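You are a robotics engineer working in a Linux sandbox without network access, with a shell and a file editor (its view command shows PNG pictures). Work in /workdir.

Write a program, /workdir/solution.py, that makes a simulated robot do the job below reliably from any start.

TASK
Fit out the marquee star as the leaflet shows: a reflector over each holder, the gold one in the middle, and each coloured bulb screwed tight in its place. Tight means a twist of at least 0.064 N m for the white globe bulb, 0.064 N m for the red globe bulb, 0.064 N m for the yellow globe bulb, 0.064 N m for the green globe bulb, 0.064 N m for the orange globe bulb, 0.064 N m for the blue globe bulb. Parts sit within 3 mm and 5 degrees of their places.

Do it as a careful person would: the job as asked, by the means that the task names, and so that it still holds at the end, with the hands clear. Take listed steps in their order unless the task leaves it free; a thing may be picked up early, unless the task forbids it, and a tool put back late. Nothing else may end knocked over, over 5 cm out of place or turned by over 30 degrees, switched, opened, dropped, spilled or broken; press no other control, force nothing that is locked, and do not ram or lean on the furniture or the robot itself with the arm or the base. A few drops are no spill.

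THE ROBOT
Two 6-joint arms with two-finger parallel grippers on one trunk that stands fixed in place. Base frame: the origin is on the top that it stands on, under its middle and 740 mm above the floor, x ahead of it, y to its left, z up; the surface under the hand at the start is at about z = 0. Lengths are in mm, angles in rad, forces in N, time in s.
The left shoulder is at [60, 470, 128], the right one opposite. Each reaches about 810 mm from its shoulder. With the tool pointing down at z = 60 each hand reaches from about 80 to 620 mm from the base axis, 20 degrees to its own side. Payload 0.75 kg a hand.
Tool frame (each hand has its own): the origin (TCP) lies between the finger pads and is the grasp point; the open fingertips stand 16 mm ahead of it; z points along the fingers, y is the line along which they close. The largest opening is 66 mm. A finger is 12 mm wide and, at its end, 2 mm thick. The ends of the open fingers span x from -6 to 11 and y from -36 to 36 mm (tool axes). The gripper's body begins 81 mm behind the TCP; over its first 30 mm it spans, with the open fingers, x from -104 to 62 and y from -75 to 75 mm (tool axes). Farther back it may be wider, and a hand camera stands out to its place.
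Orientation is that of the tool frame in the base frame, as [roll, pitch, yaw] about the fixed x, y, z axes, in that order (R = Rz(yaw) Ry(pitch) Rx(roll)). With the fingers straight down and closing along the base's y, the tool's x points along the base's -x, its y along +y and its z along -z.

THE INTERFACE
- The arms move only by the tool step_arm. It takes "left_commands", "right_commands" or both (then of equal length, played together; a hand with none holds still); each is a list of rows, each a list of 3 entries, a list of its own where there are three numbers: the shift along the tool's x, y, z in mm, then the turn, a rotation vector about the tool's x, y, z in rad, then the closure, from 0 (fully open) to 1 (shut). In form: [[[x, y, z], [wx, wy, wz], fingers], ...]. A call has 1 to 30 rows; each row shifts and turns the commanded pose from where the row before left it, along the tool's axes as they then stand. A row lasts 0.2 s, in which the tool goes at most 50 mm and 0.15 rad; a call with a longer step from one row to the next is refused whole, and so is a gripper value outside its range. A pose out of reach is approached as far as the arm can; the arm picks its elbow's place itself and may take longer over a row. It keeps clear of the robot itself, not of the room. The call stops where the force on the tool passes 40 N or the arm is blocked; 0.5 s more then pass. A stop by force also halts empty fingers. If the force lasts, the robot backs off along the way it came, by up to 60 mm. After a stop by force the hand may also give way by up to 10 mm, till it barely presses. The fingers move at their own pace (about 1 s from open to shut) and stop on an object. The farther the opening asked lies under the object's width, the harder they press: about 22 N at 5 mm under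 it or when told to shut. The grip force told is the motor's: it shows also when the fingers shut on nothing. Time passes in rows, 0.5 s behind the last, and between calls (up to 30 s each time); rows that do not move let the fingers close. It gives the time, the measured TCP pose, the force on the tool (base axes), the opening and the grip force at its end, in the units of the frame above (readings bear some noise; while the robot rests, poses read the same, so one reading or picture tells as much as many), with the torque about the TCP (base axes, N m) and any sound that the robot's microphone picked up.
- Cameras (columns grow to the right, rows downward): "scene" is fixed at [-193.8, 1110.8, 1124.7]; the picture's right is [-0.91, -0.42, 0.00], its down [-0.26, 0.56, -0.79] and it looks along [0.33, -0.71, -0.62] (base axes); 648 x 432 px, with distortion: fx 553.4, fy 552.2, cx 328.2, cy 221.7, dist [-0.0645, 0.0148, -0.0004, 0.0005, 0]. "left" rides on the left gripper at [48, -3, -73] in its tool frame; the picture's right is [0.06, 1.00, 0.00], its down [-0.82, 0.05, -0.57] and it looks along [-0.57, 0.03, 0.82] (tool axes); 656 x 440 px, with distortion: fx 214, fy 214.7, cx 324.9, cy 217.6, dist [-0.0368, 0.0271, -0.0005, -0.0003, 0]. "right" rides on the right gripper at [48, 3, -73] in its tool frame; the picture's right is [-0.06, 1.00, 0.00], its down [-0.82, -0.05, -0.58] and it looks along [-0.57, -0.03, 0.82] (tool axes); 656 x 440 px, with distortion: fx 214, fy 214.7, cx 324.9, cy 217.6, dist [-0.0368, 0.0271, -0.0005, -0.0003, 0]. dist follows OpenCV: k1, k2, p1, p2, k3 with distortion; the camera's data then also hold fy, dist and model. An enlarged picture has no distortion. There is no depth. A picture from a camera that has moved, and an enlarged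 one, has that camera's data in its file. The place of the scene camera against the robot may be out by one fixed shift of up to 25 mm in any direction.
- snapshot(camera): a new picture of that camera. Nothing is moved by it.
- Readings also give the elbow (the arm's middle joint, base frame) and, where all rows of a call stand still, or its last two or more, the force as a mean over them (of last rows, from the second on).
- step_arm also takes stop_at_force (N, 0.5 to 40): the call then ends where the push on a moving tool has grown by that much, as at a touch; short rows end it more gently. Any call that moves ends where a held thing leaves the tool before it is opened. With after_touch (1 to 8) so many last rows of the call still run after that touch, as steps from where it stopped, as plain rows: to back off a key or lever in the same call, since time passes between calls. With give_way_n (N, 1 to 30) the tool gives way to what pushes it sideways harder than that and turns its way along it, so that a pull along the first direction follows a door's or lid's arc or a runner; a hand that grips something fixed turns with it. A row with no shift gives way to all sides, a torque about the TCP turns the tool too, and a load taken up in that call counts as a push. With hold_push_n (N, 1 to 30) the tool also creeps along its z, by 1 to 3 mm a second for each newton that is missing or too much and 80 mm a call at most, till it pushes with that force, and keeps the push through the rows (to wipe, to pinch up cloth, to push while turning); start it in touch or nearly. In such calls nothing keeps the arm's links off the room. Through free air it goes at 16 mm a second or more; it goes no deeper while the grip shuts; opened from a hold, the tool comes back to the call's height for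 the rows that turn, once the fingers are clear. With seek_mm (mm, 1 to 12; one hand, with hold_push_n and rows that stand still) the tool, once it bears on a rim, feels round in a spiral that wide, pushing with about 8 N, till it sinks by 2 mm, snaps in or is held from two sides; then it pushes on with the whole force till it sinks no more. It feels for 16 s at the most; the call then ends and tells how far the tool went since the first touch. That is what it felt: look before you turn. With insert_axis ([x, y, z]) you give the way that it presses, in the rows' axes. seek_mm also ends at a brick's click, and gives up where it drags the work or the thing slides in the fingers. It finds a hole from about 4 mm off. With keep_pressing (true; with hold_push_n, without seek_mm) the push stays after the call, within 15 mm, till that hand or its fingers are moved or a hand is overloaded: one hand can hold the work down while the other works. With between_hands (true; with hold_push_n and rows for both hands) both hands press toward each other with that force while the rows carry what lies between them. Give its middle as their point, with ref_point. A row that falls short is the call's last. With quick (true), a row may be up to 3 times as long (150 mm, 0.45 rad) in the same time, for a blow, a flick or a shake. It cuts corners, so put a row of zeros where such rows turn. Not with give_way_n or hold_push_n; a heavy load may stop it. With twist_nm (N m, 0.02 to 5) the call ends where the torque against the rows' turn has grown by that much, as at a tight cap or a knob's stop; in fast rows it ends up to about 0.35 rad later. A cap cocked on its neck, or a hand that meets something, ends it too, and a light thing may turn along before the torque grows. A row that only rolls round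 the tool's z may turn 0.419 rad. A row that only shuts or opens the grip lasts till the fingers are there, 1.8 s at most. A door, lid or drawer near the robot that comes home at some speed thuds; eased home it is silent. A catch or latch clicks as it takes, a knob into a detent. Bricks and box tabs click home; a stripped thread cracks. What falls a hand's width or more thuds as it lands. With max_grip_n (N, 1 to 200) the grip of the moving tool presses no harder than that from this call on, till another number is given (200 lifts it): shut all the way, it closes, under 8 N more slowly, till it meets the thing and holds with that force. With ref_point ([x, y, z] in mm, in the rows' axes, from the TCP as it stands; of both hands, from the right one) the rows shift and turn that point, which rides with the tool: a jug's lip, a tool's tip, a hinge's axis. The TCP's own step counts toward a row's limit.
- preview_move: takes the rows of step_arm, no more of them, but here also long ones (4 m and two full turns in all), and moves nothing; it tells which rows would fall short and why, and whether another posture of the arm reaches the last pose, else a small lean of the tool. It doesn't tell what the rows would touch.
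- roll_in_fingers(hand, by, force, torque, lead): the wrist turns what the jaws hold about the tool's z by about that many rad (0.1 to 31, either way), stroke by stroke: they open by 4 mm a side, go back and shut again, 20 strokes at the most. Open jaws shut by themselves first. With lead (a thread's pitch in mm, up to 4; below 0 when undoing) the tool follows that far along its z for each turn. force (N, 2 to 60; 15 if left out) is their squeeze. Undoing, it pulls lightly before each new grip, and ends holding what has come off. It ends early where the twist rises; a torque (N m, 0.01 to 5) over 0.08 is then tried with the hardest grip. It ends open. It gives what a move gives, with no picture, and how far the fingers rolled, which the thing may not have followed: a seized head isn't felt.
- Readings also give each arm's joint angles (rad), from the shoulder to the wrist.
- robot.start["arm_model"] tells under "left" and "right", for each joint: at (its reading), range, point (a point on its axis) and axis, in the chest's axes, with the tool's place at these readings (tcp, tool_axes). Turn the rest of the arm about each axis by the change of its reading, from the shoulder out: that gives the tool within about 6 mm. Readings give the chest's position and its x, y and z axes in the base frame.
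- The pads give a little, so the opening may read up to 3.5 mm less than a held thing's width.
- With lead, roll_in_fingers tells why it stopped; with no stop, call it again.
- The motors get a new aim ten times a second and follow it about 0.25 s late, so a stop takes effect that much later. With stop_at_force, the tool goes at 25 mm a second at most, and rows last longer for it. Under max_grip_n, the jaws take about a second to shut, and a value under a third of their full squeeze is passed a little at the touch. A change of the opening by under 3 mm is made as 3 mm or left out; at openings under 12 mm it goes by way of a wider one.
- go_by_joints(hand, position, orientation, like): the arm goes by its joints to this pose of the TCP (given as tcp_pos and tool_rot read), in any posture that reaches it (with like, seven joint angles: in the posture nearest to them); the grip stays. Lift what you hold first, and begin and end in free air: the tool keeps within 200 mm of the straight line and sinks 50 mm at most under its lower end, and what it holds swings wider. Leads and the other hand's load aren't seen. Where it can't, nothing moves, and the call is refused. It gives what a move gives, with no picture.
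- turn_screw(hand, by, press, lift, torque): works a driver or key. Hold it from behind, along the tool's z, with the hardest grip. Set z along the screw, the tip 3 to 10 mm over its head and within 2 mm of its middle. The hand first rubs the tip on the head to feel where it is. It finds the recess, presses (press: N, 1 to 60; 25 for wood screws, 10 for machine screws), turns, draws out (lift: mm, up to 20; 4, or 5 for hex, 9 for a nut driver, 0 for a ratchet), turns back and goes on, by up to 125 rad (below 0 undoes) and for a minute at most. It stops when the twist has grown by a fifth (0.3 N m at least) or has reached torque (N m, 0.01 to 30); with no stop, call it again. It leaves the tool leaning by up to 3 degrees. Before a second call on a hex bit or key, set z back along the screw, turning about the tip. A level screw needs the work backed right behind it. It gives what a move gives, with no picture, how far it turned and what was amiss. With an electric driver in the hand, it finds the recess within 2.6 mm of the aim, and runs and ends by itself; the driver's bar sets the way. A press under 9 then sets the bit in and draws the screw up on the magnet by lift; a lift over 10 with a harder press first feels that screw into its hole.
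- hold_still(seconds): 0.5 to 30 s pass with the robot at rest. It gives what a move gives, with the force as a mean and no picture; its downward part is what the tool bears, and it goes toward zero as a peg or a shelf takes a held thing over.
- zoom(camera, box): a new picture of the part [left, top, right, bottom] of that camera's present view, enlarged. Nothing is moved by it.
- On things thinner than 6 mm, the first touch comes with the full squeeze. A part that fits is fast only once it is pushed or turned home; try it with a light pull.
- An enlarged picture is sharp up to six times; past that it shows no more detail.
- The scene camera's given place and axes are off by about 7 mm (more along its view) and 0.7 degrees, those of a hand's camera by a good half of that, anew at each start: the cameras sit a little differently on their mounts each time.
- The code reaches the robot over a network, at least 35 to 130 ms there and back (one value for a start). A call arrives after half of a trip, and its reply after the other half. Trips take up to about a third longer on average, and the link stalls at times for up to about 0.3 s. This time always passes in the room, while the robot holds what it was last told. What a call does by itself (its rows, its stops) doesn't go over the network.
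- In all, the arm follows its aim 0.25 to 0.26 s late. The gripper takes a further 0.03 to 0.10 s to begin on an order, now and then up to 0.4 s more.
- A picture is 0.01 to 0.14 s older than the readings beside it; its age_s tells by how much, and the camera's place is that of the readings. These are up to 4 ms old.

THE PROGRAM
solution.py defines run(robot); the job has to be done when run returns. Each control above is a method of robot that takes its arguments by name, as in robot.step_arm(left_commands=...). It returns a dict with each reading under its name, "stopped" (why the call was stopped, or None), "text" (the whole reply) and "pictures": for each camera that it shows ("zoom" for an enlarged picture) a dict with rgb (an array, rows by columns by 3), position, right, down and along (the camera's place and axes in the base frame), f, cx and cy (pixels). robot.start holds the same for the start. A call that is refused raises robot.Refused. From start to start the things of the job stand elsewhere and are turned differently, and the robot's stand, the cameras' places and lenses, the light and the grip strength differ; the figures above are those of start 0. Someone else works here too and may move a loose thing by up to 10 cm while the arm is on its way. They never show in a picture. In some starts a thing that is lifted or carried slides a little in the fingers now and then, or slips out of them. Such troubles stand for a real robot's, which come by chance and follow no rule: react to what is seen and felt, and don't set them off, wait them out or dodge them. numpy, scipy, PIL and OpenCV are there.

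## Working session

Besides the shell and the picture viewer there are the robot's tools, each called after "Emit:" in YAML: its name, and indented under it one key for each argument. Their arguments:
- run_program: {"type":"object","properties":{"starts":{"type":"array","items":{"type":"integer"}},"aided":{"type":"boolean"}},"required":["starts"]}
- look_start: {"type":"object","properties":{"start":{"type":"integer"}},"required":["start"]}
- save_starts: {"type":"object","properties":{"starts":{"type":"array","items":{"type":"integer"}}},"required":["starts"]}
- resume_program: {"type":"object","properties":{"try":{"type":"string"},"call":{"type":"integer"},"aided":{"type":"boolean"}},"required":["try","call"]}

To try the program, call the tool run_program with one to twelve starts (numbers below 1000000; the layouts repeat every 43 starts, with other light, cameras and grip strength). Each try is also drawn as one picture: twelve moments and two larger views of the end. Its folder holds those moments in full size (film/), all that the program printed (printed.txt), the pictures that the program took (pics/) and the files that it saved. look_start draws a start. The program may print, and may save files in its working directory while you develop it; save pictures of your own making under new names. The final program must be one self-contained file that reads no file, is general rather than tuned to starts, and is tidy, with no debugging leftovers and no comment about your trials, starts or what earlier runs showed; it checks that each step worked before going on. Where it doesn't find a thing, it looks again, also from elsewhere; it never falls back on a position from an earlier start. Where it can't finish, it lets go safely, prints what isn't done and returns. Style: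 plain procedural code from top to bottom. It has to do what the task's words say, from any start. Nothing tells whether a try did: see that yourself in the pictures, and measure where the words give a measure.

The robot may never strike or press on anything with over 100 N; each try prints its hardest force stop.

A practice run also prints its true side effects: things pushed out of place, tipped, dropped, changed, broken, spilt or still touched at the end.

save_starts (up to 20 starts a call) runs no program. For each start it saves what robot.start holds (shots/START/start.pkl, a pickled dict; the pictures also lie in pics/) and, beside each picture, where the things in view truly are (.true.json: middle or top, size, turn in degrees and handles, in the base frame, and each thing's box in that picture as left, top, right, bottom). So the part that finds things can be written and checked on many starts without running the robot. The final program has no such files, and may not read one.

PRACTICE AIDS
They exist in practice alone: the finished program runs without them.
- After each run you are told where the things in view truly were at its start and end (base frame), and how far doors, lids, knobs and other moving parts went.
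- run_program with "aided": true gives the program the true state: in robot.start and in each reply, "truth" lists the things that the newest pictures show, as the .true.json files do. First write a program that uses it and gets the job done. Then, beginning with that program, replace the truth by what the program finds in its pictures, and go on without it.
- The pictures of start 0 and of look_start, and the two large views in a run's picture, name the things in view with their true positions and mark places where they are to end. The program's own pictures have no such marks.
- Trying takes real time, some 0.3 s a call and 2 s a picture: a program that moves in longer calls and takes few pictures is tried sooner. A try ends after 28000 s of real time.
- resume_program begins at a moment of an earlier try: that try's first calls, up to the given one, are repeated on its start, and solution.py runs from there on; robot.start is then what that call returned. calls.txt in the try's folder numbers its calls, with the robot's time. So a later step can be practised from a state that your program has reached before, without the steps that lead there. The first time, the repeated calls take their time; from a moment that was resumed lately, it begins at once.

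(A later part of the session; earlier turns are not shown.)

```bash
cd /workdir; cat src/d_paths.py src/e_search.py
```

```text
# ---------------------------------------------------------------- keeping clear

def box_points(low, high, spacing=16):
    axes = [np.linspace(a, b, int((b - a) / spacing) + 2) for a, b in zip(low, high)]
    points = np.stack(np.meshgrid(*axes), -1).reshape(-1, 3)
    return points[((points == low) | (points == high)).sum(1) >= 2]


# The gripper in the tool frame: its rail, its camera and the box opposite; and one finger, with y from its pad.
GRIPPER_BODY = np.vstack([box_points([-25, -75, -111], [25, 75, -72]), box_points([25, -12, -110], [62, 12, -68]),
                          box_points([-104, -25, -135], [-25, 25, -81])])
FINGER_BODY = np.array([[-2, 0, 16], [9, 0, 17], [-2, 3, 16], [9, 3, 16], [-8, 2, 2], [12, 2, 2], [-5, 9, 2], [11, 9, 2],
                        [-12, 3, -11], [17, 3, -11], [-8, 15, -11], [14, 15, -11], [-21, 5, -35], [25, 5, -35],
                        [-12, 26, -35], [15, 26, -35], [-22, 36, -58], [22, 36, -58]], float)


def arm_balls(hand, q):
    """Centres and radii of balls that cover the elbow, the forearm and the wrist."""
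    shoulder, elbow, wrist, tool = links(hand, q)
    centres = [carry(shoulder, [-70, 0, 294]), np.linspace(elbow[:3, 3], wrist[:3, 3], 6),
               np.linspace(wrist[:3, 3], carry(tool, -Z * 125), 3)]
    return np.vstack(centres), 40.0


def gripper_points(width):
    finger = FINGER_BODY + Y * width / 2
    return np.vstack([GRIPPER_BODY, finger, finger * [1, -1, 1]])


def box_distance(points, middle, half):
    outside = np.abs(points - middle) - half
    return norm(np.maximum(outside, 0)) + np.minimum(outside.max(-1), 0)


def upright_distance(sideways, above):
    return np.hypot(np.maximum(sideways, 0), np.maximum(above, 0)) + np.minimum(np.maximum(sideways, above), 0)


def star_distance(points):
    """Sideways distance from the star's body, for points in its frame."""
    angle = np.abs((np.arctan2(points[..., 1], points[..., 0]) + 36 * DEG) % (72 * DEG) - 36 * DEG)
    folded = heading(angle) * norm(points[..., :2])[..., None] - STAR_CORNERS[0]
    side = STAR_CORNERS[1] - STAR_CORNERS[0]
    beside = folded - side * np.clip(folded @ side / (side @ side), 0, 1)[..., None]
    return norm(beside) * np.sign(beside @ np.cross(side, Z)) - 5


def thing_distance(thing, points):
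    """How far points are from a part; the hand comes from above, so the room under a globe counts as solid."""
    local = carry(inverse(thing['pose']), points)
    radius, height = norm(local[..., :2]), local[..., 2]
    if thing['kind'] == 'bulb':
        from_globe = norm(np.maximum(points - thing['pose'][:3, 3], [-np.inf, -np.inf, 0])) - GLOBE
        return np.minimum(from_globe, upright_distance(radius - 8, np.abs(height + 25) - 10.5))
    return upright_distance(radius - RIM_OUTER, np.abs(height + BOWL_DEPTH / 2) - BOWL_DEPTH / 2)


def scene_distance(points, ignore=()):
    """How far points are from the table and all on it; the leaflet and the room round the board count as solid."""
    on_board, on_star = carry(inverse(placed(BOARD)), points), carry(inverse(placed(STAR)), points)
    height, beside_star = points[..., 2], star_distance(on_star)
    distances = [height, box_distance(on_board, 0, MAT_HALF + [6, 6, MAT_Z]),
                 upright_distance(beside_star, height - FACE_Z),
                 upright_distance(np.abs(beside_star + 2.5) - 2.5, height - RIM_Z),
                 upright_distance(norm((on_star[..., None, :] - HOLDERS)[..., :2]).min(-1) - HOLDER_RADIUS,
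                                  height - HOLDER_Z),
                 upright_distance(norm((on_star - HANGER)[..., :2]) - 18, height - 32),
                 upright_distance(np.abs(on_board[..., 1]) - 250, 0.94 * (175 - on_board[..., 0]) + 0.34 * height),
                 upright_distance(430 - on_board[..., 1], height - 95),
                 on_board[..., 1] + 600, norm(points[..., :2]) - 70]
    distances += [upright_distance(norm((points - shoulder)[..., :2]) - radius, height - top)
                  for shoulder in SHOULDER.values() for radius, top in ((108, 25), (55, 170))]
    distances += [box_distance(on_board, rack, RACK_HALF + Z * RACK_Z) for rack in RACKS]
    distances += [thing_distance(thing, points) for thing in things if not any(thing is other for other in ignore)]
    return np.min(distances, 0)


def foot_gap(hand, q, width):
    """How much nearer to the arm's own foot the robot would let the wrist and the fingers go."""
    points = carry(links(hand, q)[3], [[-17, 0, -167], [0, width / 2 + 7, -36], [0, -width / 2 - 7, -36]])
    return (box_distance(points, SHOULDER[hand] * [1, 1, 0], np.array([40, 30, 63])) - [159, 97, 97]).min()


def clearance(hand, q, width, ignore=(), load=None):
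    """The least gap that the arm, and the load that it holds, leave at this posture; the fingertips need less."""
    tool = true_pose(hand, q)
    points = gripper_points(width)
    credit = np.interp(points[:, 2], [-35, 2, 16], [0, 4, 7])
    if load is not None:
        points = np.vstack([points] + [carry(load['grip'], cloud[::3]) for cloud in body_of(load)])
    points = carry(tool, points)
    centres, radius = arm_balls(hand, q)
    other = other_hand(hand)
    others = np.vstack([arm_balls(other, arms[other]['q'])[0], carry(true_pose(other), gripper_points(OPEN)[::4])])
    gaps = scene_distance(np.vstack([points, centres]), (*ignore, load))
    gaps[:len(credit)] += credit
    gaps[len(points):] -= radius
    between = norm(np.vstack([points[::3], centres])[:, None] - others).min() - 2 * radius
    return min(gaps.min(), between, foot_gap(hand, q, width))


def travel(robot, hand, pose, margin=15):
    """Goes to a pose through free air, over what is in the way."""
    arm = arms[hand]
    if arm['adrift']:
        anchor(robot, hand)
    start, goal = arm['q'], readings_for(hand, pose)

    def gap(q):
        return clearance(hand, q, arm['width'], load=arm['held'])

    needed = min(margin, gap(start) - 1, gap(goal) - 1)
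    ways = []
    for rise in (0, 0.08, 0.16, 0.26, 0.38):
        lift = np.array([0, -rise, 0, 0, 0, 0])
        way = [start + lift, goal + lift, goal] if rise else [goal]
        least = min(gap(q) for a, b in zip([start] + way, way) for q in pieces(hand, a, b, 25))
        ways.append((least, way))
        if least >= needed:
            break
    drive(robot, hand, max(ways, key=lambda entry: entry[0])[1])
    if np.abs(goal - arm['q']).max() > 0.03:
        say('arrived off', (goal - arm['q']) * 1e3)  # DEV
        anchor(robot, hand)
        drive(robot, hand, [goal])


def choose_pose(hand, candidates, width, ignore=(), least=8, room=0.05):
    """Of (cost, pose) pairs, the cheapest that leaves the least gap and joint room; the pose is None if there is none."""
    rated = []
    for cost, pose in candidates:
        q = readings_for(hand, pose)
        if joint_room(q) > room:
            rated.append((cost + 3 * max(0.4 - joint_room(q), 0) + 0.03 * np.abs(q - arms[hand]['q']).sum(), q, pose))
    best = (np.inf, None)
    for cost, q, pose in sorted(rated, key=lambda entry: entry[0]):
        if cost >= best[0]:
            break
        gap = clearance(hand, q, width, ignore)
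        cost += 0.12 * max(max(least, 8) + 6 - gap, 0)
        if gap > least and cost < best[0]:
            best = (cost, pose)
    return best


def outward(hand, point):
    return np.arctan2(*(point - SHOULDER[hand])[1::-1])


def viewpoint(hand, point, distance, facing=None, dip=0.0):
    """A pose from which the camera, facing that way and dipped by so much, sees a point ahead of the fingers."""
    out = outward(hand, point)
    facing = out if facing is None else facing
    return choose_pose(hand, [
        (abs(lean) * 2 + abs(roll) + extra / 40,
         tool_pose(point, out, lean) @ frame(rotvec=Z * (out - facing + roll)) @ turn(Y, -dip) @ frame(-Z * (distance + extra)))
        for lean in np.array([0, 10, -10, 20, 30, 45]) * DEG for roll in (0, 0.6, -0.6, 1.2, -1.2)
        for extra in (0, 30, 60)], OPEN, least=14)[1]


def look(robot, hand, point=None, radius=45):
    """Takes a picture, and an enlarged one of a point; corrects the estimate by them."""
    pictures = [snap(robot, hand)]
    held = arms[hand]['held']
    if held is not None:
        held['pose'] = true_pose(hand) @ held['grip']
    kl(pictures[0])  # DEV
    counts = locate(pictures[0])
    say('look', hand, pictures[0].get('call'), counts.ravel())  # DEV
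    for thing in things:
        if thing['seat'] is not None:
            thing['pose'] = placed(STAR) @ thing['seat']
    if held is not None:
        held['pose'] = true_pose(hand) @ held['grip']
    if point is not None:
        pictures.append(enlarge(robot, pictures[0], point, radius))
    return pictures


# ---------------------------------------------------------------- looking round

SIDE = {'left': 1, 'right': -1}
# High places from which a hand looks across the table: x, y toward its own side, and its turn toward the other side.
LOOKOUTS = [(280, 230, 20), (340, 130, 55), (340, 50, 90), (260, 30, 60), (420, 60, 110), (300, -20, 75),
            (380, 200, 0), (220, 120, 40)]
PARKING = (270, 345, 30)
# Places of the board from above which all the parts show, and further ones for a part that has gone astray.
STATIONS = [(-175, 360), (0, 360), (175, 360), (-150, -300), (0, -300), (150, -300), (150, -510), (0, -510), (-150, -510)]
MORE_STATIONS = [(-190, 240), (-60, 240), (100, 260), (60, 110), (-80, 110), (-190, 60), (-190, -100), (-60, -90),
                 (70, -100), (90, -200), (-90, -200), (-200, -260), (-80, -410), (80, -410), (210, -400)]


def lookout(hand, x, y, turned):
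    position = np.array([x, y * SIDE[hand], 225])
    yaw = outward(hand, position)
    return tool_pose(position, yaw, 8 * DEG) @ turn(Z, yaw + SIDE[hand] * turned * DEG)


def park(robot, hand):
    """Takes a hand up and to its own side."""
    travel(robot, hand, lookout(hand, *PARKING))


def use(robot, hand):
    """Gets the other hand out of this one's way."""
    require(arms[hand]['held'] is None, 'the hand is not free')
    other = other_hand(hand)
    if SIDE[other] * true_pose(other)[1, 3] < 250 or true_pose(other)[2, 3] < 150:
        park(robot, other)


def get_bearings(robot):
    """Finds where each camera sits, and from the star how far each arm's readings are out."""
    for hand in HANDS:
        drive(robot, hand, [readings_for(hand, lookout(hand, *PARKING))])
    for hand in HANDS:
        pictures, mounted = [], False
        for place in LOOKOUTS:
            drive(robot, hand, [readings_for(hand, lookout(hand, *place))])
            pictures.append(snap(robot, hand))
            mounted = mounted or (len(pictures) >= 3 and calibrate_mount(hand, pictures))
            if mounted and catch_star(pictures[-1]) and (hand == 'right' or find_hanger(pictures[-1])):
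                break
        else:
            raise RuntimeError('the star was not found')
        if hand == 'left':
            expect_board()
        for picture in pictures[::-1] + pictures:
            locate(picture)
        park(robot, hand)


def table_grid(cell, height):
    """Points of the table round the board."""
    x, y = np.mgrid[-300:300:cell, -600:520:cell]
    return carry(placed(BOARD), np.dstack([x, y, np.full(x.shape, height)]))


def steepness(picture, points):
    """A weight for how squarely from above a picture sees each point."""
    sight = picture['pose'][:3, 3] - points
    return (sight[..., 2] / norm(sight)) ** 4


def ring_places(pictures):
    """Places where edges run round in rings of a reflector's size, the clearest first."""
    cell = 1.5
    ground = table_grid(cell, 22.0)
    ground[star_distance(carry(inverse(placed(STAR)), ground)) < 5, 2] = FACE_Z + BOWL_DEPTH
    rows, columns = np.mgrid[-18:19, -18:19] * cell
    radius, doubled = np.hypot(rows, columns), 2 * np.arctan2(rows, columns)
    ring = ((radius > 7) & (radius < 27)) / np.maximum(radius, 1)
    ring = np.float32(ring / ring.sum())
    total, weight = 0, 0.1
    for picture in pictures:
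        pixels = project(picture, ground)
        seen = in_view(without_things(picture, things), pixels)
        edges = grain(sample(picture['rgb'], pixels), seen, 0.8)
        total += steepness(picture, ground) * (cv2.filter2D(edges[..., 0], -1, ring * np.cos(doubled))
                                               + cv2.filter2D(edges[..., 1], -1, ring * np.sin(doubled)))
        weight += steepness(picture, ground) * cv2.filter2D(np.float32(seen), -1, ring)
    score = total / weight
    peaks = (score == ndimage.maximum_filter(score, 21)) & (score > 0.15)
    return ground[peaks][np.argsort(-score[peaks])]


def spot_globe(pictures, colour):
    """The place that looks most like a globe of that colour in all pictures, and how much."""
    centres = np.vstack([table_grid(4.0, height).reshape(-1, 3) for height in (20.0, 31.0, 43.0, 55.0, 68.0, 81.0)])
    pixels = [project(picture, centres) for picture in pictures]
    tinted = np.any([has_tint(sample(picture['rgb'], at), colour) & in_view(picture, at)
                     for picture, at in zip(pictures, pixels)], 0)
    centres = centres[tinted & (scene_distance(centres, things) > 12)]
    if not len(centres):
        return None, 0
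    likeness = np.array([globe_likeness(picture, colour, centres) for picture in pictures])
    weights = np.array([steepness(picture, centres) for picture in pictures]) * np.isfinite(likeness)
    score = np.nansum(likeness * weights, 0) / (weights.sum(0) + 0.05)
    return centres[score.argmax()], score.max()


def best_views(pictures, point, count):
    """The pictures that show a place best."""
    return sorted(pictures, key=lambda p: -steepness(p, point) * in_view(p, project(p, point + CIRCLE * 25)).mean() ** 3
                  / norm(p['pose'][:3, 3] - point))[:count]


def metal_of(pictures, pose):
    """A gold reflector shows far less blue, against its red, than a silver one that mirrors the wood."""
    points = carry(pose, np.vstack([CIRCLE * 23.7, CIRCLE * 20 - Z * 8.5, CIRCLE * 16 - Z * 10.5]))
    colours = []
    for picture in pictures:
        pixels = project(picture, points)
        colours += list(sample(picture['rgb'], pixels)[in_view(picture, pixels)])
    red, _, blue = np.transpose(colours) + 3
    return 'gold' if np.percentile(blue / red, 10) < 0.34 else 'silver'


def parts(kind, colour=None):
    return [thing for thing in things if thing['kind'] == kind and colour in (None, thing['colour'])]


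def forget(thing):
    things[:] = [other for other in things if other is not thing]


def take_stock(pictures):
    """Adds the loose parts that the pictures show."""
    for colour in COLOURS:
        if not parts('bulb', colour):
            centre, likeness = spot_globe(pictures, colour)
            say('spotted', colour, centre, '%.2f' % likeness)  # DEV
            if likeness > 0.35:
                things.append({'kind': 'bulb', 'colour': colour, 'pose': frame(centre), 'seat': None})
    if len(parts('reflector')) == len(HOLDERS):
        return
    fits = [search_reflector(best_views(pictures, place, 2), place, 10) for place in ring_places(pictures)[:24]]
    for pose, share in sorted(fits, key=lambda fit: -fit[1]):
        apart = all(norm(thing['pose'][:3, 3] - pose[:3, 3]) > 20 for thing in things)
        if share > 0.48 and apart and len(parts('reflector')) < len(HOLDERS):
            say('spotted reflector', pose[:3, 3], 'tilt %.0f share %.2f' % (tilt_of(pose) / DEG, share))  # DEV
            metal = metal_of(best_views(pictures, pose[:3, 3], 2), pose)
            things.append({'kind': 'reflector', 'colour': metal, 'pose': pose, 'seat': None})


def survey(robot, stations):
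    """Looks straight down on these places of the board, each hand on its side, and takes stock of the loose parts."""
    pictures = []
    for hand in HANDS:
        use(robot, hand)
        for x, y in stations:
            if (y > 0) == (hand == 'left'):
                pose = viewpoint(hand, carry(placed(BOARD), [x, y, 20]), 170, -SIDE[hand] * np.pi / 2)
                if pose is not None:
                    travel(robot, hand, pose)
                    pictures += look(robot, hand)
    things[:] = [thing for thing in things if thing['seat'] is not None]
    take_stock(pictures)


def loose_parts(robot, kind, colour):
    """The loose parts of that kind and colour; if none is known, the table is searched."""
    for stations in ([], STATIONS, STATIONS + MORE_STATIONS):
        if stations:
            survey(robot, stations)
        found = [thing for thing in parts(kind, colour) if thing['seat'] is None]
        if found:
            return found
    raise RuntimeError('no %s %s was found' % (colour, kind))
```

```bash
cd /workdir; cat src/f_handling.py
```

```text
# ---------------------------------------------------------------- picking up and setting down

# Per kind of part: the openings to take it and to let it go with, the grip force, and the opening that it then shows.
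OPENING = {'reflector': OPEN, 'bulb': 58.0}
RELEASE = {'reflector': 59.0, 'bulb': 52.0}
GRIP_FORCE = {'reflector': 10, 'bulb': 8}
HELD_WIDTH = {'reflector': 49.0, 'bulb': 37.8}
# How much farther toward the fingertips a part may sit where there is no room for a deep grip.
SHALLOWER = {'reflector': 3.5, 'bulb': 5.5}
# Heights of the origins over a holder's top: of a seated reflector, and of a bulb set in and screwed home.
REFLECTOR_SEATED, BULB_SET_IN, BULB_HOME = 1.5, 32.8, 25.0
# Places of the board's frame at which a part may be laid down.
RESTING_PLACES = [(x, y, MAT_Z if abs(y) < MAT_HALF[1] else 0) for y in (-267, -440, -480, 200, 250, 300, -160)
                  for x in (0, -60, 60, -110, 110)]


def holder_pose(holder, height=0.0):
    return placed(STAR) @ frame(HOLDERS[holder] + Z * height)


def offset_from(holder, pose):
    """Where a pose's origin is against a holder's top."""
    return pose[:3, 3] - holder_pose(holder)[:3, 3]


def seat_height(thing):
    return REFLECTOR_SEATED if thing['kind'] == 'reflector' else BULB_SET_IN


def nearest_hand(point):
    return min(HANDS, key=lambda hand: norm(point - SHOULDER[hand]))


def holding(hand, grip, pose, width, ignore, **margins):
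    """The cost and pose of the tool that best holds a part, with this grip, at a pose; the part may spin."""
    tools = [pose @ turn(Z, spin) @ inverse(grip) for spin in np.arange(0, 360, 12) * DEG]
    leans = [np.pi - tilt_of(tool) for tool in tools]
    candidates = [(lean / 2, tool) for lean, tool in zip(leans, tools) if lean < 50 * DEG]
    return choose_pose(hand, candidates, width, ignore, **margins)


def plan_grasp(thing, grips, target=None, cramped=None):
    """The cost, hand, tool pose and opening for taking a part by one of the (cost, grip) pairs, on its way to a target.

    In a cramped place the fingers open less, may take it by their very tips, and make do with that gap."""
    kind, best = thing['kind'], (np.inf, None, None, None)
    width, least = OPENING[kind], 6
    if cramped:
        width, least, grips = RELEASE[kind], cramped, grips + [(cost + 1, raised(grip, SHALLOWER[kind])) for cost, grip in grips]
    for hand in HANDS:
        for cost, grip in grips:
            if cost >= best[0]:
                continue
            more, tool = holding(hand, grip, thing['pose'], width, [thing], least=least)
            if tool is not None and target is not None:
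                more += holding(hand, grip, target, RELEASE[kind], [thing])[0]
            if cost + more < best[0]:
                best = (cost + more, hand, tool, width)
    return best


def free_places(thing):
    """Points of the board or the table with nothing near, the nearest first."""
    places = carry(placed(BOARD), RESTING_PLACES)
    places = places[scene_distance(places + Z * 38, [thing]) > 34]
    return places[np.argsort(norm(places - thing['pose'][:3, 3]))]


def refit_reflector(picture, pose):
    """The pose of a reflector that is at this one, or shifted and tipped from it, in an enlarged picture; None if it is not there."""
    fits = [fit_thing('reflector', pose, [picture], *search)
            for search in ((2, 0.06, (4, 2.5, 1.5, 1, 1)), (4, 0.2, (10, 6, 4, 2.5, 1.5, 1, 1)))]
    if all(counts[0, 0] < 0.8 * counts[0, 1] for _, counts in fits):
        camera = picture['pose'][:3, :3]
        shifts = np.mgrid[-3:4, -7:8, -6:7:3].reshape(3, -1).T @ camera.T
        tipped = [pose @ turn(camera[:, 0] @ pose[:3, :3], tip * DEG) for tip in range(-28, 29, 4)]
        fits += [fit_thing('reflector', start, [picture], 3, 0.15, (4, 2.5, 1.5, 1, 1))
                 for start in likely_reflectors([picture], tipped, shifts)]
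    found, counts = max(fits, key=lambda fit: fit[1][0, 0])
    say('refit', picture['call'], counts.ravel(), len(fits))  # DEV
    return found if counts[0, 0] > 0.55 * max(counts[0, 1], 60) else None


def refit_bulb(picture, bulb):
    """The pose of a bulb that is about where it is believed to be; None if it is not there. Notes whether its stem shows."""
    pose = bulb['pose']
    centre = find_globe(picture, bulb['colour'], pose[:3, 3], least_tint=0 if arms[picture['hand']]['held'] is bulb else 0.15)
    if centre is None:
        return None
    axes = axes_between(0, 55 * DEG)
    found, score = search_axis([picture], [centre], bulb['colour'], axes @ pose[:3, :3].T, 15 * np.arccos(axes[:, 2]))
    say('refit', picture['call'], 'score %.0f turned %.1f' % (score, angle_between(found[:3, 2], pose[:3, 2]) / DEG))  # DEV
    bulb['stem_shows'] = score > 11
    return found if bulb['stem_shows'] else frame(centre - pose[:3, 3]) @ pose


def refit(picture, thing):
    return refit_reflector(picture, thing['pose']) if thing['kind'] == 'reflector' else refit_bulb(picture, thing)


def grips_it(hand, kind):
    return abs(arms[hand]['width'] - HELD_WIDTH[kind]) < 2.5


def measure_held(robot, hand):
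    """Finds how the part lies in the fingers."""
    thing = arms[hand]['held']
    require(grips_it(hand, thing['kind']), 'the part has slipped out')
    middle = carry(true_pose(hand) @ thing['grip'], -Z * 8)
    picture = look(robot, hand, middle, 32)[1]
    pose = refit(picture, thing)
    require(pose is not None, 'the part does not show in the fingers')
    thing.update(pose=pose, grip=inverse(true_pose(hand)) @ pose)
    kp('held', [picture], thing['kind'], thing['colour'], pose); say('grip', thing['grip'][:3, 3], thing['grip'][:3, 2] / DEG, 'tilt %.1f' % (tilt_of(pose) / DEG))  # DEV


def hover(robot, hand, thing, tool, width):
    """Looks at a part from just above the tool pose that takes it; returns that pose corrected, or None if it needs planning anew."""
    use(robot, hand)
    if abs(arms[hand]['width'] - width) > 2:
        set_grip(robot, hand, width)
    travel(robot, hand, raised(tool, 42))
    before = thing['pose']
    pictures = look(robot, hand, before[:3, 3], 40)
    pose = refit(pictures[1], thing)
    if pose is None and thing['kind'] == 'reflector':
        pose = refit_reflector(pictures[1], search_reflector(pictures[:1], before[:3, 3], 24)[0])
    kp('hover', pictures[1:], thing['kind'], thing['colour'], pose)  # DEV
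    if pose is None:
        forget(thing)
    require(pose is not None, 'the part is no longer where it was')
    thing['pose'], shift = pose, pose[:3, 3] - before[:3, 3]
    say('hover shift', shift, 'turn %.1f' % (angle_between(pose[:3, 2], before[:3, 2]) / DEG))  # DEV
    return frame(shift) @ tool if norm(shift) < 6 and angle_between(pose[:3, 2], before[:3, 2]) < 10 * DEG else None


def pick_up(robot, thing, target, grips, other_grips):
    """Takes a part, by a grip that gets it to the target or else by one of the others, and lifts it; returns the hand."""
    kind = thing['kind']
    for _ in range(4):
        for wishes in ((grips, target), (other_grips, None), (other_grips, None, 6), (other_grips, None, 3)):
            _, hand, tool, width = plan_grasp(thing, *wishes)
            if hand is not None:
                break
        require(hand, 'the part cannot be got at')
        say('planned', hand, (inverse(tool) @ thing['pose'])[:3, 2] / DEG, 'lean %.0f' % (180 - tilt_of(tool) / DEG), width)  # DEV
        tool = hover(robot, hand, thing, tool, width)
        if tool is not None:
            break
    require(tool is not None, 'the part does not look the same twice')
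    point = carry(inverse(tool), thing['pose'][:3, 3])
    slide(robot, hand, tool)
    settle(robot, hand, tool, point, 1.3)
    rep(hand, 'at part', tool, point)  # DEV
    thing.update(seat=None, taken_at=tool, grip=inverse(true_pose(hand)) @ thing['pose'])
    thing['grip'][1, 3] = 0
    arms[hand]['held'] = thing
    set_grip(robot, hand, 0, max_grip_n=GRIP_FORCE[kind])
    require(grips_it(hand, kind), 'the fingers did not close on the part')
    slide(robot, hand, raised(true_pose(hand), 25))
    measure_held(robot, hand)
    return hand


def let_go(robot, hand):
    """Opens the fingers and lifts them clear."""
    arm = arms[hand]
    thing, arm['held'] = arm['held'], None
    thing['pose'] = true_pose(hand) @ thing['grip']
    set_grip(robot, hand, RELEASE[thing['kind']])
    slide(robot, hand, raised(true_pose(hand), 40))


def put_down(robot, hand, tool):
    """Sets the held part down with the tool at this pose, or without one where it was taken."""
    thing = arms[hand]['held']
    tool = thing['taken_at'] if tool is None else tool
    travel(robot, hand, raised(tool, 25))
    look(robot, hand)
    slide(robot, hand, raised(tool, 5))
    sink(robot, hand, raised(tool, -2), thing['grip'][:3, 3])
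    rep(hand, 'put down', tool, thing['grip'][:3, 3])  # DEV
    let_go(robot, hand)


def carry_to(robot, hand, holder, depth):
    """Carries the held part to a little above a holder; tells whether its grip allows that."""
    thing = arms[hand]['held']
    tool = holding(hand, thing['grip'], holder_pose(holder, seat_height(thing)), RELEASE[thing['kind']], [thing],
                   least=4, room=-0.05)[1]
    if tool is None:
        return False
    travel(robot, hand, raised(tool, depth - seat_height(thing) + 20))
    measure_held(robot, hand)
    return True


def tool_over(hand, holder, height):
    """The tool pose nearest to the present one that holds the part upright at this height over a holder."""
    grip = arms[hand]['held']['grip']
    pose = true_pose(hand) @ grip
    upright = swing(pose[:3, 2], Z) @ pose
    upright[:3, 3] = holder_pose(holder, height)[:3, 3]
    return upright @ inverse(grip)


def line_up(robot, hand, holder, depth):
    """Brings the held part's lower end, which lies depth under its origin, just over a holder's mouth."""
    thing = arms[hand]['held']
    for _ in range(10):
        goal, end = tool_over(hand, holder, depth), carry(thing['grip'], -Z * depth)
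        error, aside = miss(hand, goal, end), norm(final_steps(hand, goal, end)[2])
        say('line up', error, 'aside %.2f' % aside)  # DEV
        q = readings_for(hand, goal)
        require(joint_room(q) > -0.1 and clearance(hand, q, arms[hand]['width'], [thing]) > 3, 'the grip no longer serves')
        if tilt_of(thing['pose']) > 2.5 * DEG or aside > 5 or not -12 < error[2] < -1:
            slide(robot, hand, raised(goal, 8))
        elif aside > 0.95:
            steer(robot, hand, goal, end, 0.75)
        else:
            return
        measure_held(robot, hand)
    raise RuntimeError('the part could not be lined up with its holder')


def lift_again(robot, hand):
    slide(robot, hand, raised(true_pose(hand), 14))
    measure_held(robot, hand)


# ---------------------------------------------------------------- the reflectors

def reflector_grip(lean):
    """The fingers take a reflector by its outer wall, their tips 11 mm under its rim."""
    pad = np.array([3.5 + 3 * np.sin(lean), 0, 12])
    depth = 11.3 - 5 * np.cos(lean) - (5.5 - 3 * abs(np.sin(lean))) * abs(np.sin(lean))
    return inverse(tool_pose(-Z * depth, 0, lean) @ frame(-pad))


REFLECTOR_GRIPS = [(abs(lean - 10) / 100 + (abs(lean - 10) / 45) ** 3, reflector_grip(lean * DEG))
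                   for lean in (10, 0, 20, -10, 28, 35, -20, 42, -30)]


def plan_laying_flat(hand, reflector):
    """The tool pose that lays the held reflector on a free place."""
    plans = [holding(hand, reflector['grip'], frame(place + Z * BOWL_DEPTH), RELEASE['reflector'], [reflector], least=3)
             for place in free_places(reflector)[:12]]
    return min([(cost + number / 10, tool) for number, (cost, tool) in enumerate(plans)] + [(np.inf, None)],
               key=lambda plan: plan[0])[1]


def put_on(robot, hand, holder):
    """Lowers the held reflector over a holder; tells whether the holder has come through its hole."""
    thing = arms[hand]['held']
    line_up(robot, hand, holder, BOWL_DEPTH)
    end = carry(thing['grip'], -Z * BOWL_DEPTH)
    entry, goal = tool_over(hand, holder, BOWL_DEPTH - 3), tool_over(hand, holder, REFLECTOR_SEATED - 1)
    aim = aim_to_sink(hand)
    send(robot, hand, [aim + final_steps(hand, entry, end)[0], aim + sum(final_steps(hand, goal, end)[:2])])
    doubt_star(0.3)
    measure_held(robot, hand)
    offset = offset_from(holder, thing['pose'] @ frame(-Z * BOWL_DEPTH))
    rep(hand, 'put on', goal, end); say('offset', offset, 'tilt %.1f' % (tilt_of(thing['pose']) / DEG))  # DEV
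    return offset[2] < -7 and norm(offset[:2]) < 3.5


def sits_on(picture, holder):
    """Whether an enlarged picture shows a reflector seated on a holder."""
    pose = refit_reflector(picture, holder_pose(holder, REFLECTOR_SEATED))
    if pose is None:
        return False
    offset = offset_from(holder, pose)
    say('seated', holder, offset, '%.1f' % (tilt_of(pose) / DEG))  # DEV
    return norm(offset[:2]) < 2.8 and offset[2] < REFLECTOR_SEATED + 2.8 and tilt_of(pose) < 4.5 * DEG


def inspect_holder(robot, holder):
    """Looks down at a holder, from several sides if need be; tells whether a reflector sits on it."""
    hand = nearest_hand(holder_pose(holder)[:3, 3])
    use(robot, hand)
    for facing in (0, 1.2, -1.2):
        place = holder_pose(holder)[:3, 3]
        pose = viewpoint(hand, place, 75, outward(hand, place) + facing)
        if pose is not None:
            travel(robot, hand, pose)
            picture = look(robot, hand)[0]
            if sits_on(enlarge(robot, picture, holder_pose(holder)[:3, 3], 35), holder):
                return True
    return False


def note_seated(holder):
    seat = frame(HOLDERS[holder] + Z * REFLECTOR_SEATED)
    things.append({'kind': 'reflector', 'colour': METALS[holder], 'pose': placed(STAR) @ seat, 'seat': seat})


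def reflector_on(holder):
    return next((thing for thing in things if is_seated(thing) and norm(thing['seat'][:3, 3] - HOLDERS[holder]) < 20), None)


def fit_reflector(robot, holder):
    loose = loose_parts(robot, 'reflector', METALS[holder])
    target = holder_pose(holder, REFLECTOR_SEATED)
    in_the_way = [thing for thing in loose if thing['pose'][2, 3] > RIM_Z]
    reflector = min(in_the_way or loose, key=lambda thing: min(plan_grasp(thing, REFLECTOR_GRIPS, target)[0],
                                                               9 + plan_grasp(thing, REFLECTOR_GRIPS)[0]))
    hand = pick_up(robot, reflector, target, REFLECTOR_GRIPS, REFLECTOR_GRIPS)
    require(carry_to(robot, hand, holder, BOWL_DEPTH), 'the grip does not serve')
    for _ in range(3):
        if put_on(robot, hand, holder):
            break
        lift_again(robot, hand)
    else:
        raise RuntimeError('the reflector did not go over its holder')
    let_go(robot, hand)
    forget(reflector)
    picture = look(robot, hand, holder_pose(holder)[:3, 3], 35)[1]
    require(sits_on(picture, holder) or inspect_holder(robot, holder), 'the reflector is not seated')
    note_seated(holder)
```

```bash
cd /workdir; cat src/g_bulbs.py src/h_main.py; cat dev/common.py dev/x1.py dev/lib.py; cat build.sh res.sh t65.py
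```

```text
# ---------------------------------------------------------------- the bulbs

def bulb_grip(angle, side):
    """The fingers take a bulb by its globe, its cap that far from their direction and that far round from the camera."""
    return frame([1.5, 0, 3]) @ swing(Z, -heading(side * DEG) * np.sin(angle * DEG) - Z * np.cos(angle * DEG))


# With the first grips the camera sees the cap go into a holder; the others only serve to lay a bulb down better.
FITTING_GRIPS = [(abs(angle - 34) / 40 + abs(side) / 50, bulb_grip(angle, side))
                 for side in (0, 25, -25) for angle in (34, 39, 28, 43)]
TURNING_GRIPS = [(abs(angle - 75) / 100 + abs(side) / 150, bulb_grip(angle, side))
                 for side in (0, 22, -22, 42, -42, 180, 158, -158, 138, -138) for angle in (75, 60, 90, 105, 45, 120, 135)]
LYING_TILT = 64 * DEG
# The wrist's angles at the start and the end of a screwing stroke.
STROKE_START, STROKE_END = -2.8, 2.8
# Twists (N m), with the wrist's friction in them: where the cap begins to seat, when it is tight, and at the thread's end.
TWIST_RISING, TWIST_TIGHT, TWIST_AT_END = 0.055, 0.1, 0.17


def view_globe(robot, hand, bulb, pose):
    """An enlarged picture of a bulb from this pose; takes over where its globe is."""
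    place = bulb['pose'][:3, 3]
    travel(robot, hand, pose)
    pictures = look(robot, hand, place, 55)
    centre = search_globe(pictures, bulb['colour'], place)
    kp('globe', pictures, bulb['colour'], place, centre)  # DEV
    if centre is None:
        forget(bulb)
    require(centre is not None, 'the bulb is no longer where it was')
    bulb['pose'] = frame(centre - place) @ bulb['pose']
    return pictures[1], centre


def note_standing(bulb, centre):
    """Notes and tells whether a bulb, with its globe at this centre, stands in its holder."""
    holder = COLOURS.index(bulb['colour'])
    offset = offset_from(holder, frame(centre))
    say('globe on', offset)  # DEV
    standing = norm(offset[:2]) < 4.5 and BULB_HOME - 2.8 < offset[2] < CAP_END + 0.5
    bulb.update(pose=frame(centre), seat=frame(HOLDERS[holder] + Z * offset[2]) if standing else None)
    return standing


def examine_bulb(robot, bulb):
    """Finds how a bulb stands or lies, from above and from beside it."""
    hand = nearest_hand(bulb['pose'][:3, 3])
    use(robot, hand)
    pose = viewpoint(hand, bulb['pose'][:3, 3], 70)
    require(pose is not None, 'a bulb is out of sight')
    views = [view_globe(robot, hand, bulb, pose)]
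    centre = views[0][1]
    if note_standing(bulb, centre) or norm(carry(placed(BOARD), RACK_HOLES + Z * COLLAR_END) - centre).min() < 7:
        return
    axes, out = axes_between((48 if centre[2] < 40 else 8) * DEG, 150 * DEG), outward(hand, centre)
    bulb['pose'] = search_axis(*zip(*views), bulb['colour'], axes)[0]
    across = (np.arctan2(*bulb['pose'][1::-1, 2]) - out) % np.pi - np.pi / 2
    for facing in (across, across - np.copysign(1.2, across), across - np.copysign(2.4, across)):
        pose = viewpoint(hand, bulb['pose'][:3, 3], 55, out + facing, 20 * DEG)
        if pose is None:
            continue
        views.append(view_globe(robot, hand, bulb, pose))
        bulb['pose'], score = search_axis(*zip(*views), bulb['colour'], axes)
        say('lies', bulb['pose'][:3, 3], 'tilt %.0f way %.0f' % (tilt_of(bulb['pose']) / DEG, np.arctan2(*bulb['pose'][1::-1, 2]) / DEG), 'score %.0f' % score)  # DEV
        if score > 32:
            return


def plan_turning(hand, bulb):
    """The tool pose that lays the held bulb down best for a grip that fits it."""
    hanging = angle_between(bulb['grip'][:3, 2], -Z)
    tilts = np.unique(np.clip(LYING_TILT + np.array([3, 20, 40, 70]) * DEG, hanging - 45 * DEG, hanging + 45 * DEG))
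    best = (np.inf, None)
    for number, place in enumerate(free_places(bulb)):
        for way in np.arange(0, 360, 15) * DEG:
            lying = frame(place + Z * GLOBE, Z * way) @ turn(Y, LYING_TILT)
            cost = number / 10 + min(3, *(cost + holding(hand, grip, lying, OPENING['bulb'], [bulb], least=10)[0]
                                           for cost, grip in FITTING_GRIPS[:2]))
            for tilt in tilts:
                if cost + 3 * (tilt - tilts[0]) < best[0]:
                    pose = frame(place + Z * max(GLOBE, CAP_END * np.cos(tilt) + 4), Z * way) @ turn(Y, tilt)
                    more, tool = holding(hand, bulb['grip'], pose, RELEASE['bulb'], [bulb])
                    best = min(best, (cost + 3 * (tilt - tilts[0]) + more, tool), key=lambda entry: entry[0])
        if best[0] < 1.4 + number / 3:
            break
    say('turning cost %.2f' % best[0], number)  # DEV
    return best[1]


def is_fitting(bulb):
    """Whether the held bulb lies so in the fingers that the camera can guide its cap."""
    cap = -bulb['grip'][:3, 2]
    return bulb['stem_shows'] and cap[0] > 0.3 and cap[2] > 0.64


def set_in(robot, hand, holder):
    """Lowers the held bulb's cap into a holder; tells whether it is in."""
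    bulb = arms[hand]['held']
    require(is_fitting(bulb), 'the bulb has turned in the fingers')
    line_up(robot, hand, holder, CAP_END)
    for _ in range(3):
        sink(robot, hand, tool_over(hand, holder, BULB_SET_IN - 2.5), carry(bulb['grip'], -Z * CAP_END))
        doubt_star(0.3)
        measure_held(robot, hand)
        globe, tip = offset_from(holder, bulb['pose']), offset_from(holder, bulb['pose'] @ frame(-Z * CAP_END))
        say('set in: globe', globe, 'tip', tip)  # DEV
        if norm(tip[:2]) > 2.5 or tilt_of(bulb['pose']) > 9 * DEG:
            return False
        if globe[2] < BULB_SET_IN + 1.3:
            return True
    return False


def insert_bulb(robot, bulb, holder):
    """Takes a bulb to its holder and leaves it standing there, laying it down first if its grip does not serve."""
    for _ in range(4):
        examine_bulb(robot, bulb)
        if bulb['seat'] is not None:
            return
        hand = pick_up(robot, bulb, holder_pose(holder, BULB_SET_IN), FITTING_GRIPS, TURNING_GRIPS)
        if is_fitting(bulb) and carry_to(robot, hand, holder, CAP_END):
            break
        put_down(robot, hand, plan_turning(hand, bulb))
    else:
        raise RuntimeError('the bulb could not be taken by a grip that fits it')
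    for _ in range(4):
        if set_in(robot, hand, holder):
            break
        lift_again(robot, hand)
    else:
        raise RuntimeError('the cap did not go into its holder')
    let_go(robot, hand)
    bulb['seat'] = frame(HOLDERS[holder] + Z * BULB_SET_IN)


def roll(robot, hand, angle, **options):
    """Turns the tool about its own axis; returns why it was stopped, or None."""
    arm = arms[hand]
    count = int(abs(angle) / 0.4) + 1
    rows = [[[0, 0, 0], [0, 0, angle / count], arm['closure']]] * count
    stopped = note(robot.step_arm(**{hand + '_commands': rows}, **options))['stopped']
    arm['aim'] = arm['aim'] + np.eye(6)[5] * angle
    if stopped:
        forget_aim(hand)
    return stopped


def twist_on(hand):
    """The torque that works against screwing in."""
    reply = arms[hand]['reply']
    return -read_pose(reply, hand)[:3, 2] @ reply[hand + '_torque']


def screwing_pose(hand, centre, wrist):
    """The tool upright round a globe, with its last joint at this angle."""
    pose = tool_pose(centre + Z * 2, outward(hand, centre))
    return pose @ turn(Z, wrist - readings_for(hand, pose)[5])


def above_globe(hand, centre, wrist):
    """A pose over a globe, leaning a little so that the arm reaches it."""
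    lean = swing(-Z, heading(outward(hand, centre)) * 0.15 - Z)
    return frame(centre + Z * 42) @ lean @ frame(-centre) @ screwing_pose(hand, centre, wrist)


def globe_height(robot, hand, bulb, holder):
    """How high the globe of a bulb that stands in a holder is over the holder's top."""
    picture = look(robot, hand, bulb['pose'][:3, 3], 32)[1]
    centre = find_globe(picture, bulb['colour'], bulb['pose'][:3, 3])
    kp('on', [picture], bulb['colour'], centre)  # DEV
    bulb['seat'] = None
    require(centre is not None and note_standing(bulb, centre), 'the bulb does not stand in its holder')
    return offset_from(holder, bulb['pose'])[2]


def tighten(robot, hand):
    """Turns on in small steps, so that the fingers never slip and drag the star; tells whether the bulb got tight."""
    twists = [TWIST_RISING]
    while arms[hand]['q'][5] < STROKE_END - 0.2 and len(twists) < 90:
        roll(robot, hand, 0.25 if max(twists[-2:]) < TWIST_RISING else 0.04)
        readings = [twist_on(hand)]
        while np.mean(readings) > TWIST_RISING and len(readings) < 3:
            note(robot.hold_still(seconds=0.5))
            readings.append(twist_on(hand))
        twists.append(np.mean(readings))
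        if twists[-1] > TWIST_AT_END or (len(twists) > 13 and np.percentile(twists[-13:], 25) > TWIST_TIGHT):
            say('twist %.2f' % twists[-1], 'at %.2f' % arms[hand]['q'][5], np.array(twists[-12:]))  # DEV
            return True
    say('not tight', np.array(twists[-12:]))  # DEV
    return False


def stroke(robot, hand, holder, height):
    """Grips the globe, turns it on and lets go; tells whether it got tight. A cap that binds early is turned back."""
    arm, tight = arms[hand], False
    goal = screwing_pose(hand, holder_pose(holder, height)[:3, 3], arm['q'][5])
    settle(robot, hand, goal, Z * 2, 1.0)
    rep(hand, 'settled', goal, Z * 2)  # DEV
    set_grip(robot, hand, 0, max_grip_n=14)
    require(grips_it(hand, 'bulb'), 'the fingers did not close on the bulb')
    sink(robot, hand, raised(true_pose(hand), -2.5), Z * 2)
    if height < BULB_HOME + 2.8:
        tight = tighten(robot, hand)
    elif roll(robot, hand, STROKE_END - arm['q'][5], twist_nm=0.75 * TWIST_AT_END):
        roll(robot, hand, max(STROKE_START - arm['q'][5], -2.0))
    rep(hand, 'stroke')  # DEV
    set_grip(robot, hand, RELEASE['bulb'])
    doubt_star(0.7)
    return tight


def screw_in(robot, bulb, holder):
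    """Screws a bulb home stroke by stroke, until the twist has risen and the globe is all the way down."""
    centre = holder_pose(holder, BULB_SET_IN)[:3, 3]
    hand = max(HANDS, key=lambda hand: readings_for(hand, screwing_pose(hand, centre, 0))[2])
    use(robot, hand)
    set_grip(robot, hand, RELEASE['bulb'])
    travel(robot, hand, above_globe(hand, centre, STROKE_START))
    height = globe_height(robot, hand, bulb, holder)
    slide(robot, hand, screwing_pose(hand, holder_pose(holder, height + 2)[:3, 3], STROKE_START))
    for _ in range(10):
        height = globe_height(robot, hand, bulb, holder)
        if stroke(robot, hand, holder, height) and globe_height(robot, hand, bulb, holder) < BULB_HOME + 2:
            bulb['tight'] = True
            break
        roll(robot, hand, STROKE_START - arms[hand]['q'][5])
    slide(robot, hand, above_globe(hand, bulb['pose'][:3, 3], arms[hand]['q'][5]))
    require(bulb.get('tight'), 'the bulb did not get tight')


def bulb_in(holder):
    return next((bulb for bulb in parts('bulb', COLOURS[holder]) if bulb['seat'] is not None), None)


def is_tight(holder):
    return bulb_in(holder) is not None and bulb_in(holder).get('tight', False)


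def fit_bulb(robot, holder):
    if bulb_in(holder) is None:
        bulb = loose_parts(robot, 'bulb', COLOURS[holder])[0]
        covered = any(norm(offset_from(holder, other['pose'])) < 55 for other in parts('bulb'))
        if not covered and not inspect_holder(robot, holder):
            forget(reflector_on(holder))
            raise RuntimeError('the reflector has left its holder')
        insert_bulb(robot, bulb, holder)
    screw_in(robot, bulb_in(holder), holder)


# ---------------------------------------------------------------- the job

ROUNDS = 5


def free_hand(robot, hand):
    """After a trouble: lays down what the hand still holds, or opens it, and takes it up."""
    arm = arms[hand]
    thing = arm['held']
    if thing is not None:
        set_grip(robot, hand, 0)
        if grips_it(hand, thing['kind']):
            slide(robot, hand, raised(true_pose(hand), 20))
            plan = plan_laying_flat if thing['kind'] == 'reflector' else plan_turning
            put_down(robot, hand, plan(hand, thing))
            return
        forget(thing)
        arm['held'] = None
        set_grip(robot, hand, OPENING[thing['kind']])
    elif arm['closure'] > 0.5:
        set_grip(robot, hand, RELEASE['bulb'])
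    height = true_pose(hand)[2, 3]
    if height < 125:
        slide(robot, hand, raised(true_pose(hand), min(130 - height, 50)))


def attempt(robot, step, *arguments):
    """Runs a step; after a trouble it frees the hands. Tells whether the step went through."""
    try:
        say('===', step.__name__, *arguments)  # DEV
        step(robot, *arguments)
        return True
    except (RuntimeError, robot.Refused) as trouble:
        print('%s: %s' % (step.__name__, trouble))  # FINAL
        say('TROUBLE', step.__name__, trouble)  # DEV
    for hand in HANDS:
        for _ in range(3):
            try:
                free_hand(robot, hand)
                break
            except (RuntimeError, robot.Refused) as trouble:
                print('free_hand: %s' % trouble)  # FINAL
                say('TROUBLE free_hand', trouble)  # DEV
    return False


def bulb_order(holder):
    """The middle bulb first, while there is room round it; then those that stand highest."""
    return holder > 0, -max([bulb['pose'][2, 3] for bulb in parts('bulb', COLOURS[holder])], default=0)


def run(robot):
    wake_arms(robot)
    if attempt(robot, get_bearings):
        for round_ in range(ROUNDS):
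            for holder in (0, 5, 1, 4, 2, 3):
                for _ in range(2):
                    if reflector_on(holder) is None:
                        attempt(robot, fit_reflector, holder)
                        checkpoint('%d' % len(_LOG))  # DEV
            if round_ < 2 and sum(map(is_seated, things)) < len(HOLDERS):
                continue
            for holder in sorted(range(len(HOLDERS)), key=bulb_order):
                for _ in range(2):
                    if reflector_on(holder) is not None and not is_tight(holder):
                        attempt(robot, fit_bulb, holder)
                        checkpoint('%d' % len(_LOG))  # DEV
    for hand in HANDS:
        attempt(robot, park, hand)
    for holder, colour in enumerate(COLOURS):
        if reflector_on(holder) is None:
            print('Not done: the reflector for the %s bulb.' % colour)
        if not is_tight(holder):
            print('Not done: the %s bulb.' % colour)

def kp(tag,P,*a): keep(tag,[{k:v for k,v in p.items() if k in('hand','q','width','zoom','f','centre','dist','pose','call')} for p in P],{h:arms[h]['mount'] for h in HANDS},belief['mean'].copy(),*a)
_as_picture=as_picture
def as_picture(*a,**k):
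    p=_as_picture(*a,**k);p['call']=len(_LOG)-1;return p
def dev_truth(robot):
    T=robot.start['truth'];s=[t for t in T if t['name']=='marquee star'][0]
    M=placed(STAR)@frame(-(np.array(s['centre'])-[23.6,0,0])*[1,1,0])
    return [(t['name'].split()[0],'bulb' if 'bulb' in t['name'] else 'reflector',carry(M,t['centre']),t['tilt']) for t in T if 'bulb' in t['name'] or 'reflector' in t['name']]
def rep(hand,tag,goal=None,pt=(0,0,0)):
    r=arms[hand]['reply'];say(tag,'tcp',carry(true_pose(hand),pt),'miss',miss(hand,goal,pt) if goal is not None else '','F',np.array(r[hand+'_ft_force']),'T',np.array(r[hand+'_torque']),'w',r[hand+'_grip_width'],r[hand+'_grasp_force'],r.get('sound',''))
def watch(robot,hand,pt,tag,radius=35):
    P=look(robot,hand,pt,radius);kp(tag,P);say('watch',tag,P[1]['call'])
def tru(r,name):
    return [(t['centre'],t['yaw'],t['tilt']) for t in r.get('truth',[]) if t['name'].startswith(name)]
import copy as _copy
def kl(p): keep('look',[{k:v for k,v in p.items() if k in('hand','q','width','zoom','f','centre','dist','pose','call')}],{h:arms[h]['mount'] for h in HANDS},belief['mean'].copy(),belief['cov'].copy(),_copy.deepcopy(things))

ROUNDS = 2
import sys,pickle,glob,os
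for f in sorted(glob.glob('/workdir/src/*.py')): exec(compile(open(f).read(),f,'exec'))
np.set_printoptions(precision=2,suppress=True,linewidth=220)
def load(run):
    run=glob.glob('/workdir/runs/'+run+'*')[0]
    st,L,K=pickle.load(open(run+'/log.pkl','rb'));return run,st,L,K
def data_of(run,L,i):
    k,p=list(L[i][2]['pictures'].items())[0]
    F=sorted((f for f in glob.glob(run+'/pics/*.png') if '/000_' not in f),key=lambda f:int(os.path.basename(f).split('_')[0]))
    f=F[-sum(len(l[2].get('pictures') or ()) for l in L[i:])];assert k in f,(f,k)
    return dict(p,rgb=cv2.imread(f)[...,::-1].copy())
def grid(ims,cols,out='/workdir/pics/m.png',scale=1):
    h=max(i.shape[0] for i in ims);w=max(i.shape[1] for i in ims);rows=-(-len(ims)//cols)
    W=np.zeros((h*rows,w*cols,3),np.uint8)
    for k,i in enumerate(ims): W[h*(k//cols):h*(k//cols)+i.shape[0],w*(k%cols):w*(k%cols)+i.shape[1]]=i
    cv2.imwrite(out,cv2.resize(W,None,fx=scale,fy=scale,interpolation=cv2.INTER_AREA)[...,::-1])
def dots(im,px,col=(0,255,0),r=1):
    for u in px.reshape(-1,2):
        if np.isfinite(u).all() and abs(u).max()<3000: cv2.circle(im,(int(u[0]*16),int(u[1]*16)),int(16*r),col,-1,cv2.LINE_AA,4)
    return im
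def img(p): return np.ascontiguousarray(np.clip(p['rgb'],0,255).astype(np.uint8))
class Fake:
    def __init__(s,st): s.start=st
    def go_by_joints(s,**k): return s.start
def restore(run,L,k):
    """k = keep record from kp -> pictures"""
    for h in HANDS: arms[h]['mount']=k[3][h]
    belief['mean']=k[4].copy();P=[]
    for m in k[2]:
        p=as_picture(data_of(run,L,m['call']),m['hand'],m['zoom']);p.update(m);P.append(p)
    return P
def show(p,kind=None,pose=None,crop=None):
    im=img(p)
    if pose is not None:
        for _,_,px in outline(kind,pose,p): dots(im,px)
    return im
def say(*a): pass
def kp(*a): pass
def rep(*a): pass
def from_cp(path):
    b,a,t,extra=pickle.load(open(glob.glob('/workdir/runs/'+path+'.pkl')[0],'rb'));belief.update(b);arms.update(a);things[:]=t
def kl(*a): pass
def restore_look(run,L,K,call):
    k=[k for k in K if k[1]=='look' and k[2][0]['call']==call][0]
    p=restore(run,L,k)[0];belief['cov']=k[5].copy();things[:]=k[6];return p
def show_marks(p,k=1):
    im=cv2.resize(np.clip(255*(p['rgb']/255)**.7,0,255).astype(np.uint8),None,fx=k,fy=k,interpolation=cv2.INTER_CUBIC)
    for sh,(kind,c) in zip(masked_for(p),landmarks(p['pose'][:3,3],belief['mean'])):
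        px=project(p,c).reshape(-1,2)
        if len(px): dots(im,(px[in_view(sh,px)]+.5)*k-.5,r=.5*k)
    return im
for _h in HANDS: arms.setdefault(_h,{"q":np.zeros(6),"width":66.0})
def unpack(p):
    return dict(p,rgb=cv2.GaussianBlur(cv2.imdecode(p['rgb'],1).astype(np.float32),(0,0),0.6+0.1*p['zoom'])+1,clear=cv2.imdecode(p['clear'],0))
def stem_crop(p,poses,name,half=110,k=2):
    im=np.clip(255*(p['rgb']/255)**.6,0,255).astype(np.uint8);c=np.nan_to_num(project(p,carry(poses[0],-Z*28)),nan=300)
    M=np.float32([[k,0,k*(half-c[0])+.5],[0,k,k*(half*.8-c[1])+.5]]);im=cv2.warpAffine(im,M,(2*k*half,int(1.6*k*half)),flags=cv2.INTER_CUBIC)
    for pose,col in zip(poses,((0,255,0),(255,0,255))):
        for _,_,px in outline('bulb',pose,p): dots(im,px*k+M[:,2],col,1.6)
    cv2.putText(im,name,(4,im.shape[0]-6),0,.8,(0,255,255),2);return im
#!/bin/bash
# build.sh files... -> solution.py (dev build with harness)
cat "$@" dev/harness.py | grep -v '# FINAL$' > solution.py
python3 -m py_compile solution.py
#!/bin/bash
# res.sh RUN CALL [extra] : dev build that resumes from a checkpoint
cat > dev/_res.py <<EOT

def wake_arms(robot):
    resume(robot,'$1/cp_$2')
    for h in HANDS: arms[h].setdefault('adrift', False)
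def get_bearings(robot): pass
EOT
./mk.sh dev/_res.py $3
exec(open('dev/lib.py').read())
run,st,L,K=load(sys.argv[1]);wake_arms(Fake(st));P=[]
for i,(n,kw,r,a) in enumerate(L[:25]):
    if n!='snapshot':
        if 'left_tcp_pos' in r: note(r)
        continue
    if kw['camera']!='left': break
    P.append(as_picture(data_of(run,L,i),'left'))
    if len(P)>=3:
        print(i,'mount',calibrate_mount('left',P) if len(P)==3 else '','catch',catch_star(P[-1]),belief['mean'][STAR])
        p=P[-1];spots = np.array([[r, side, FACE_Z] for r in (120, 124, 128, 132) for side in (-1.5, 1.5)])
        pixels = project(p, np.array([carry(placed(STAR) @ turn(Z, k * FIFTH), spots) for k in range(5)]))
        print(np.log(sample(p['rgb'], pixels)[..., 1]).mean(1),in_view(p,pixels).all(1))
        im=cv2.resize(img(p),None,fx=2,fy=2);dots(im,pixels*2+.5,r=1.5);grid([im],1)
        if find_hanger(p): print('hanger',belief['mean'][STAR]);break
```

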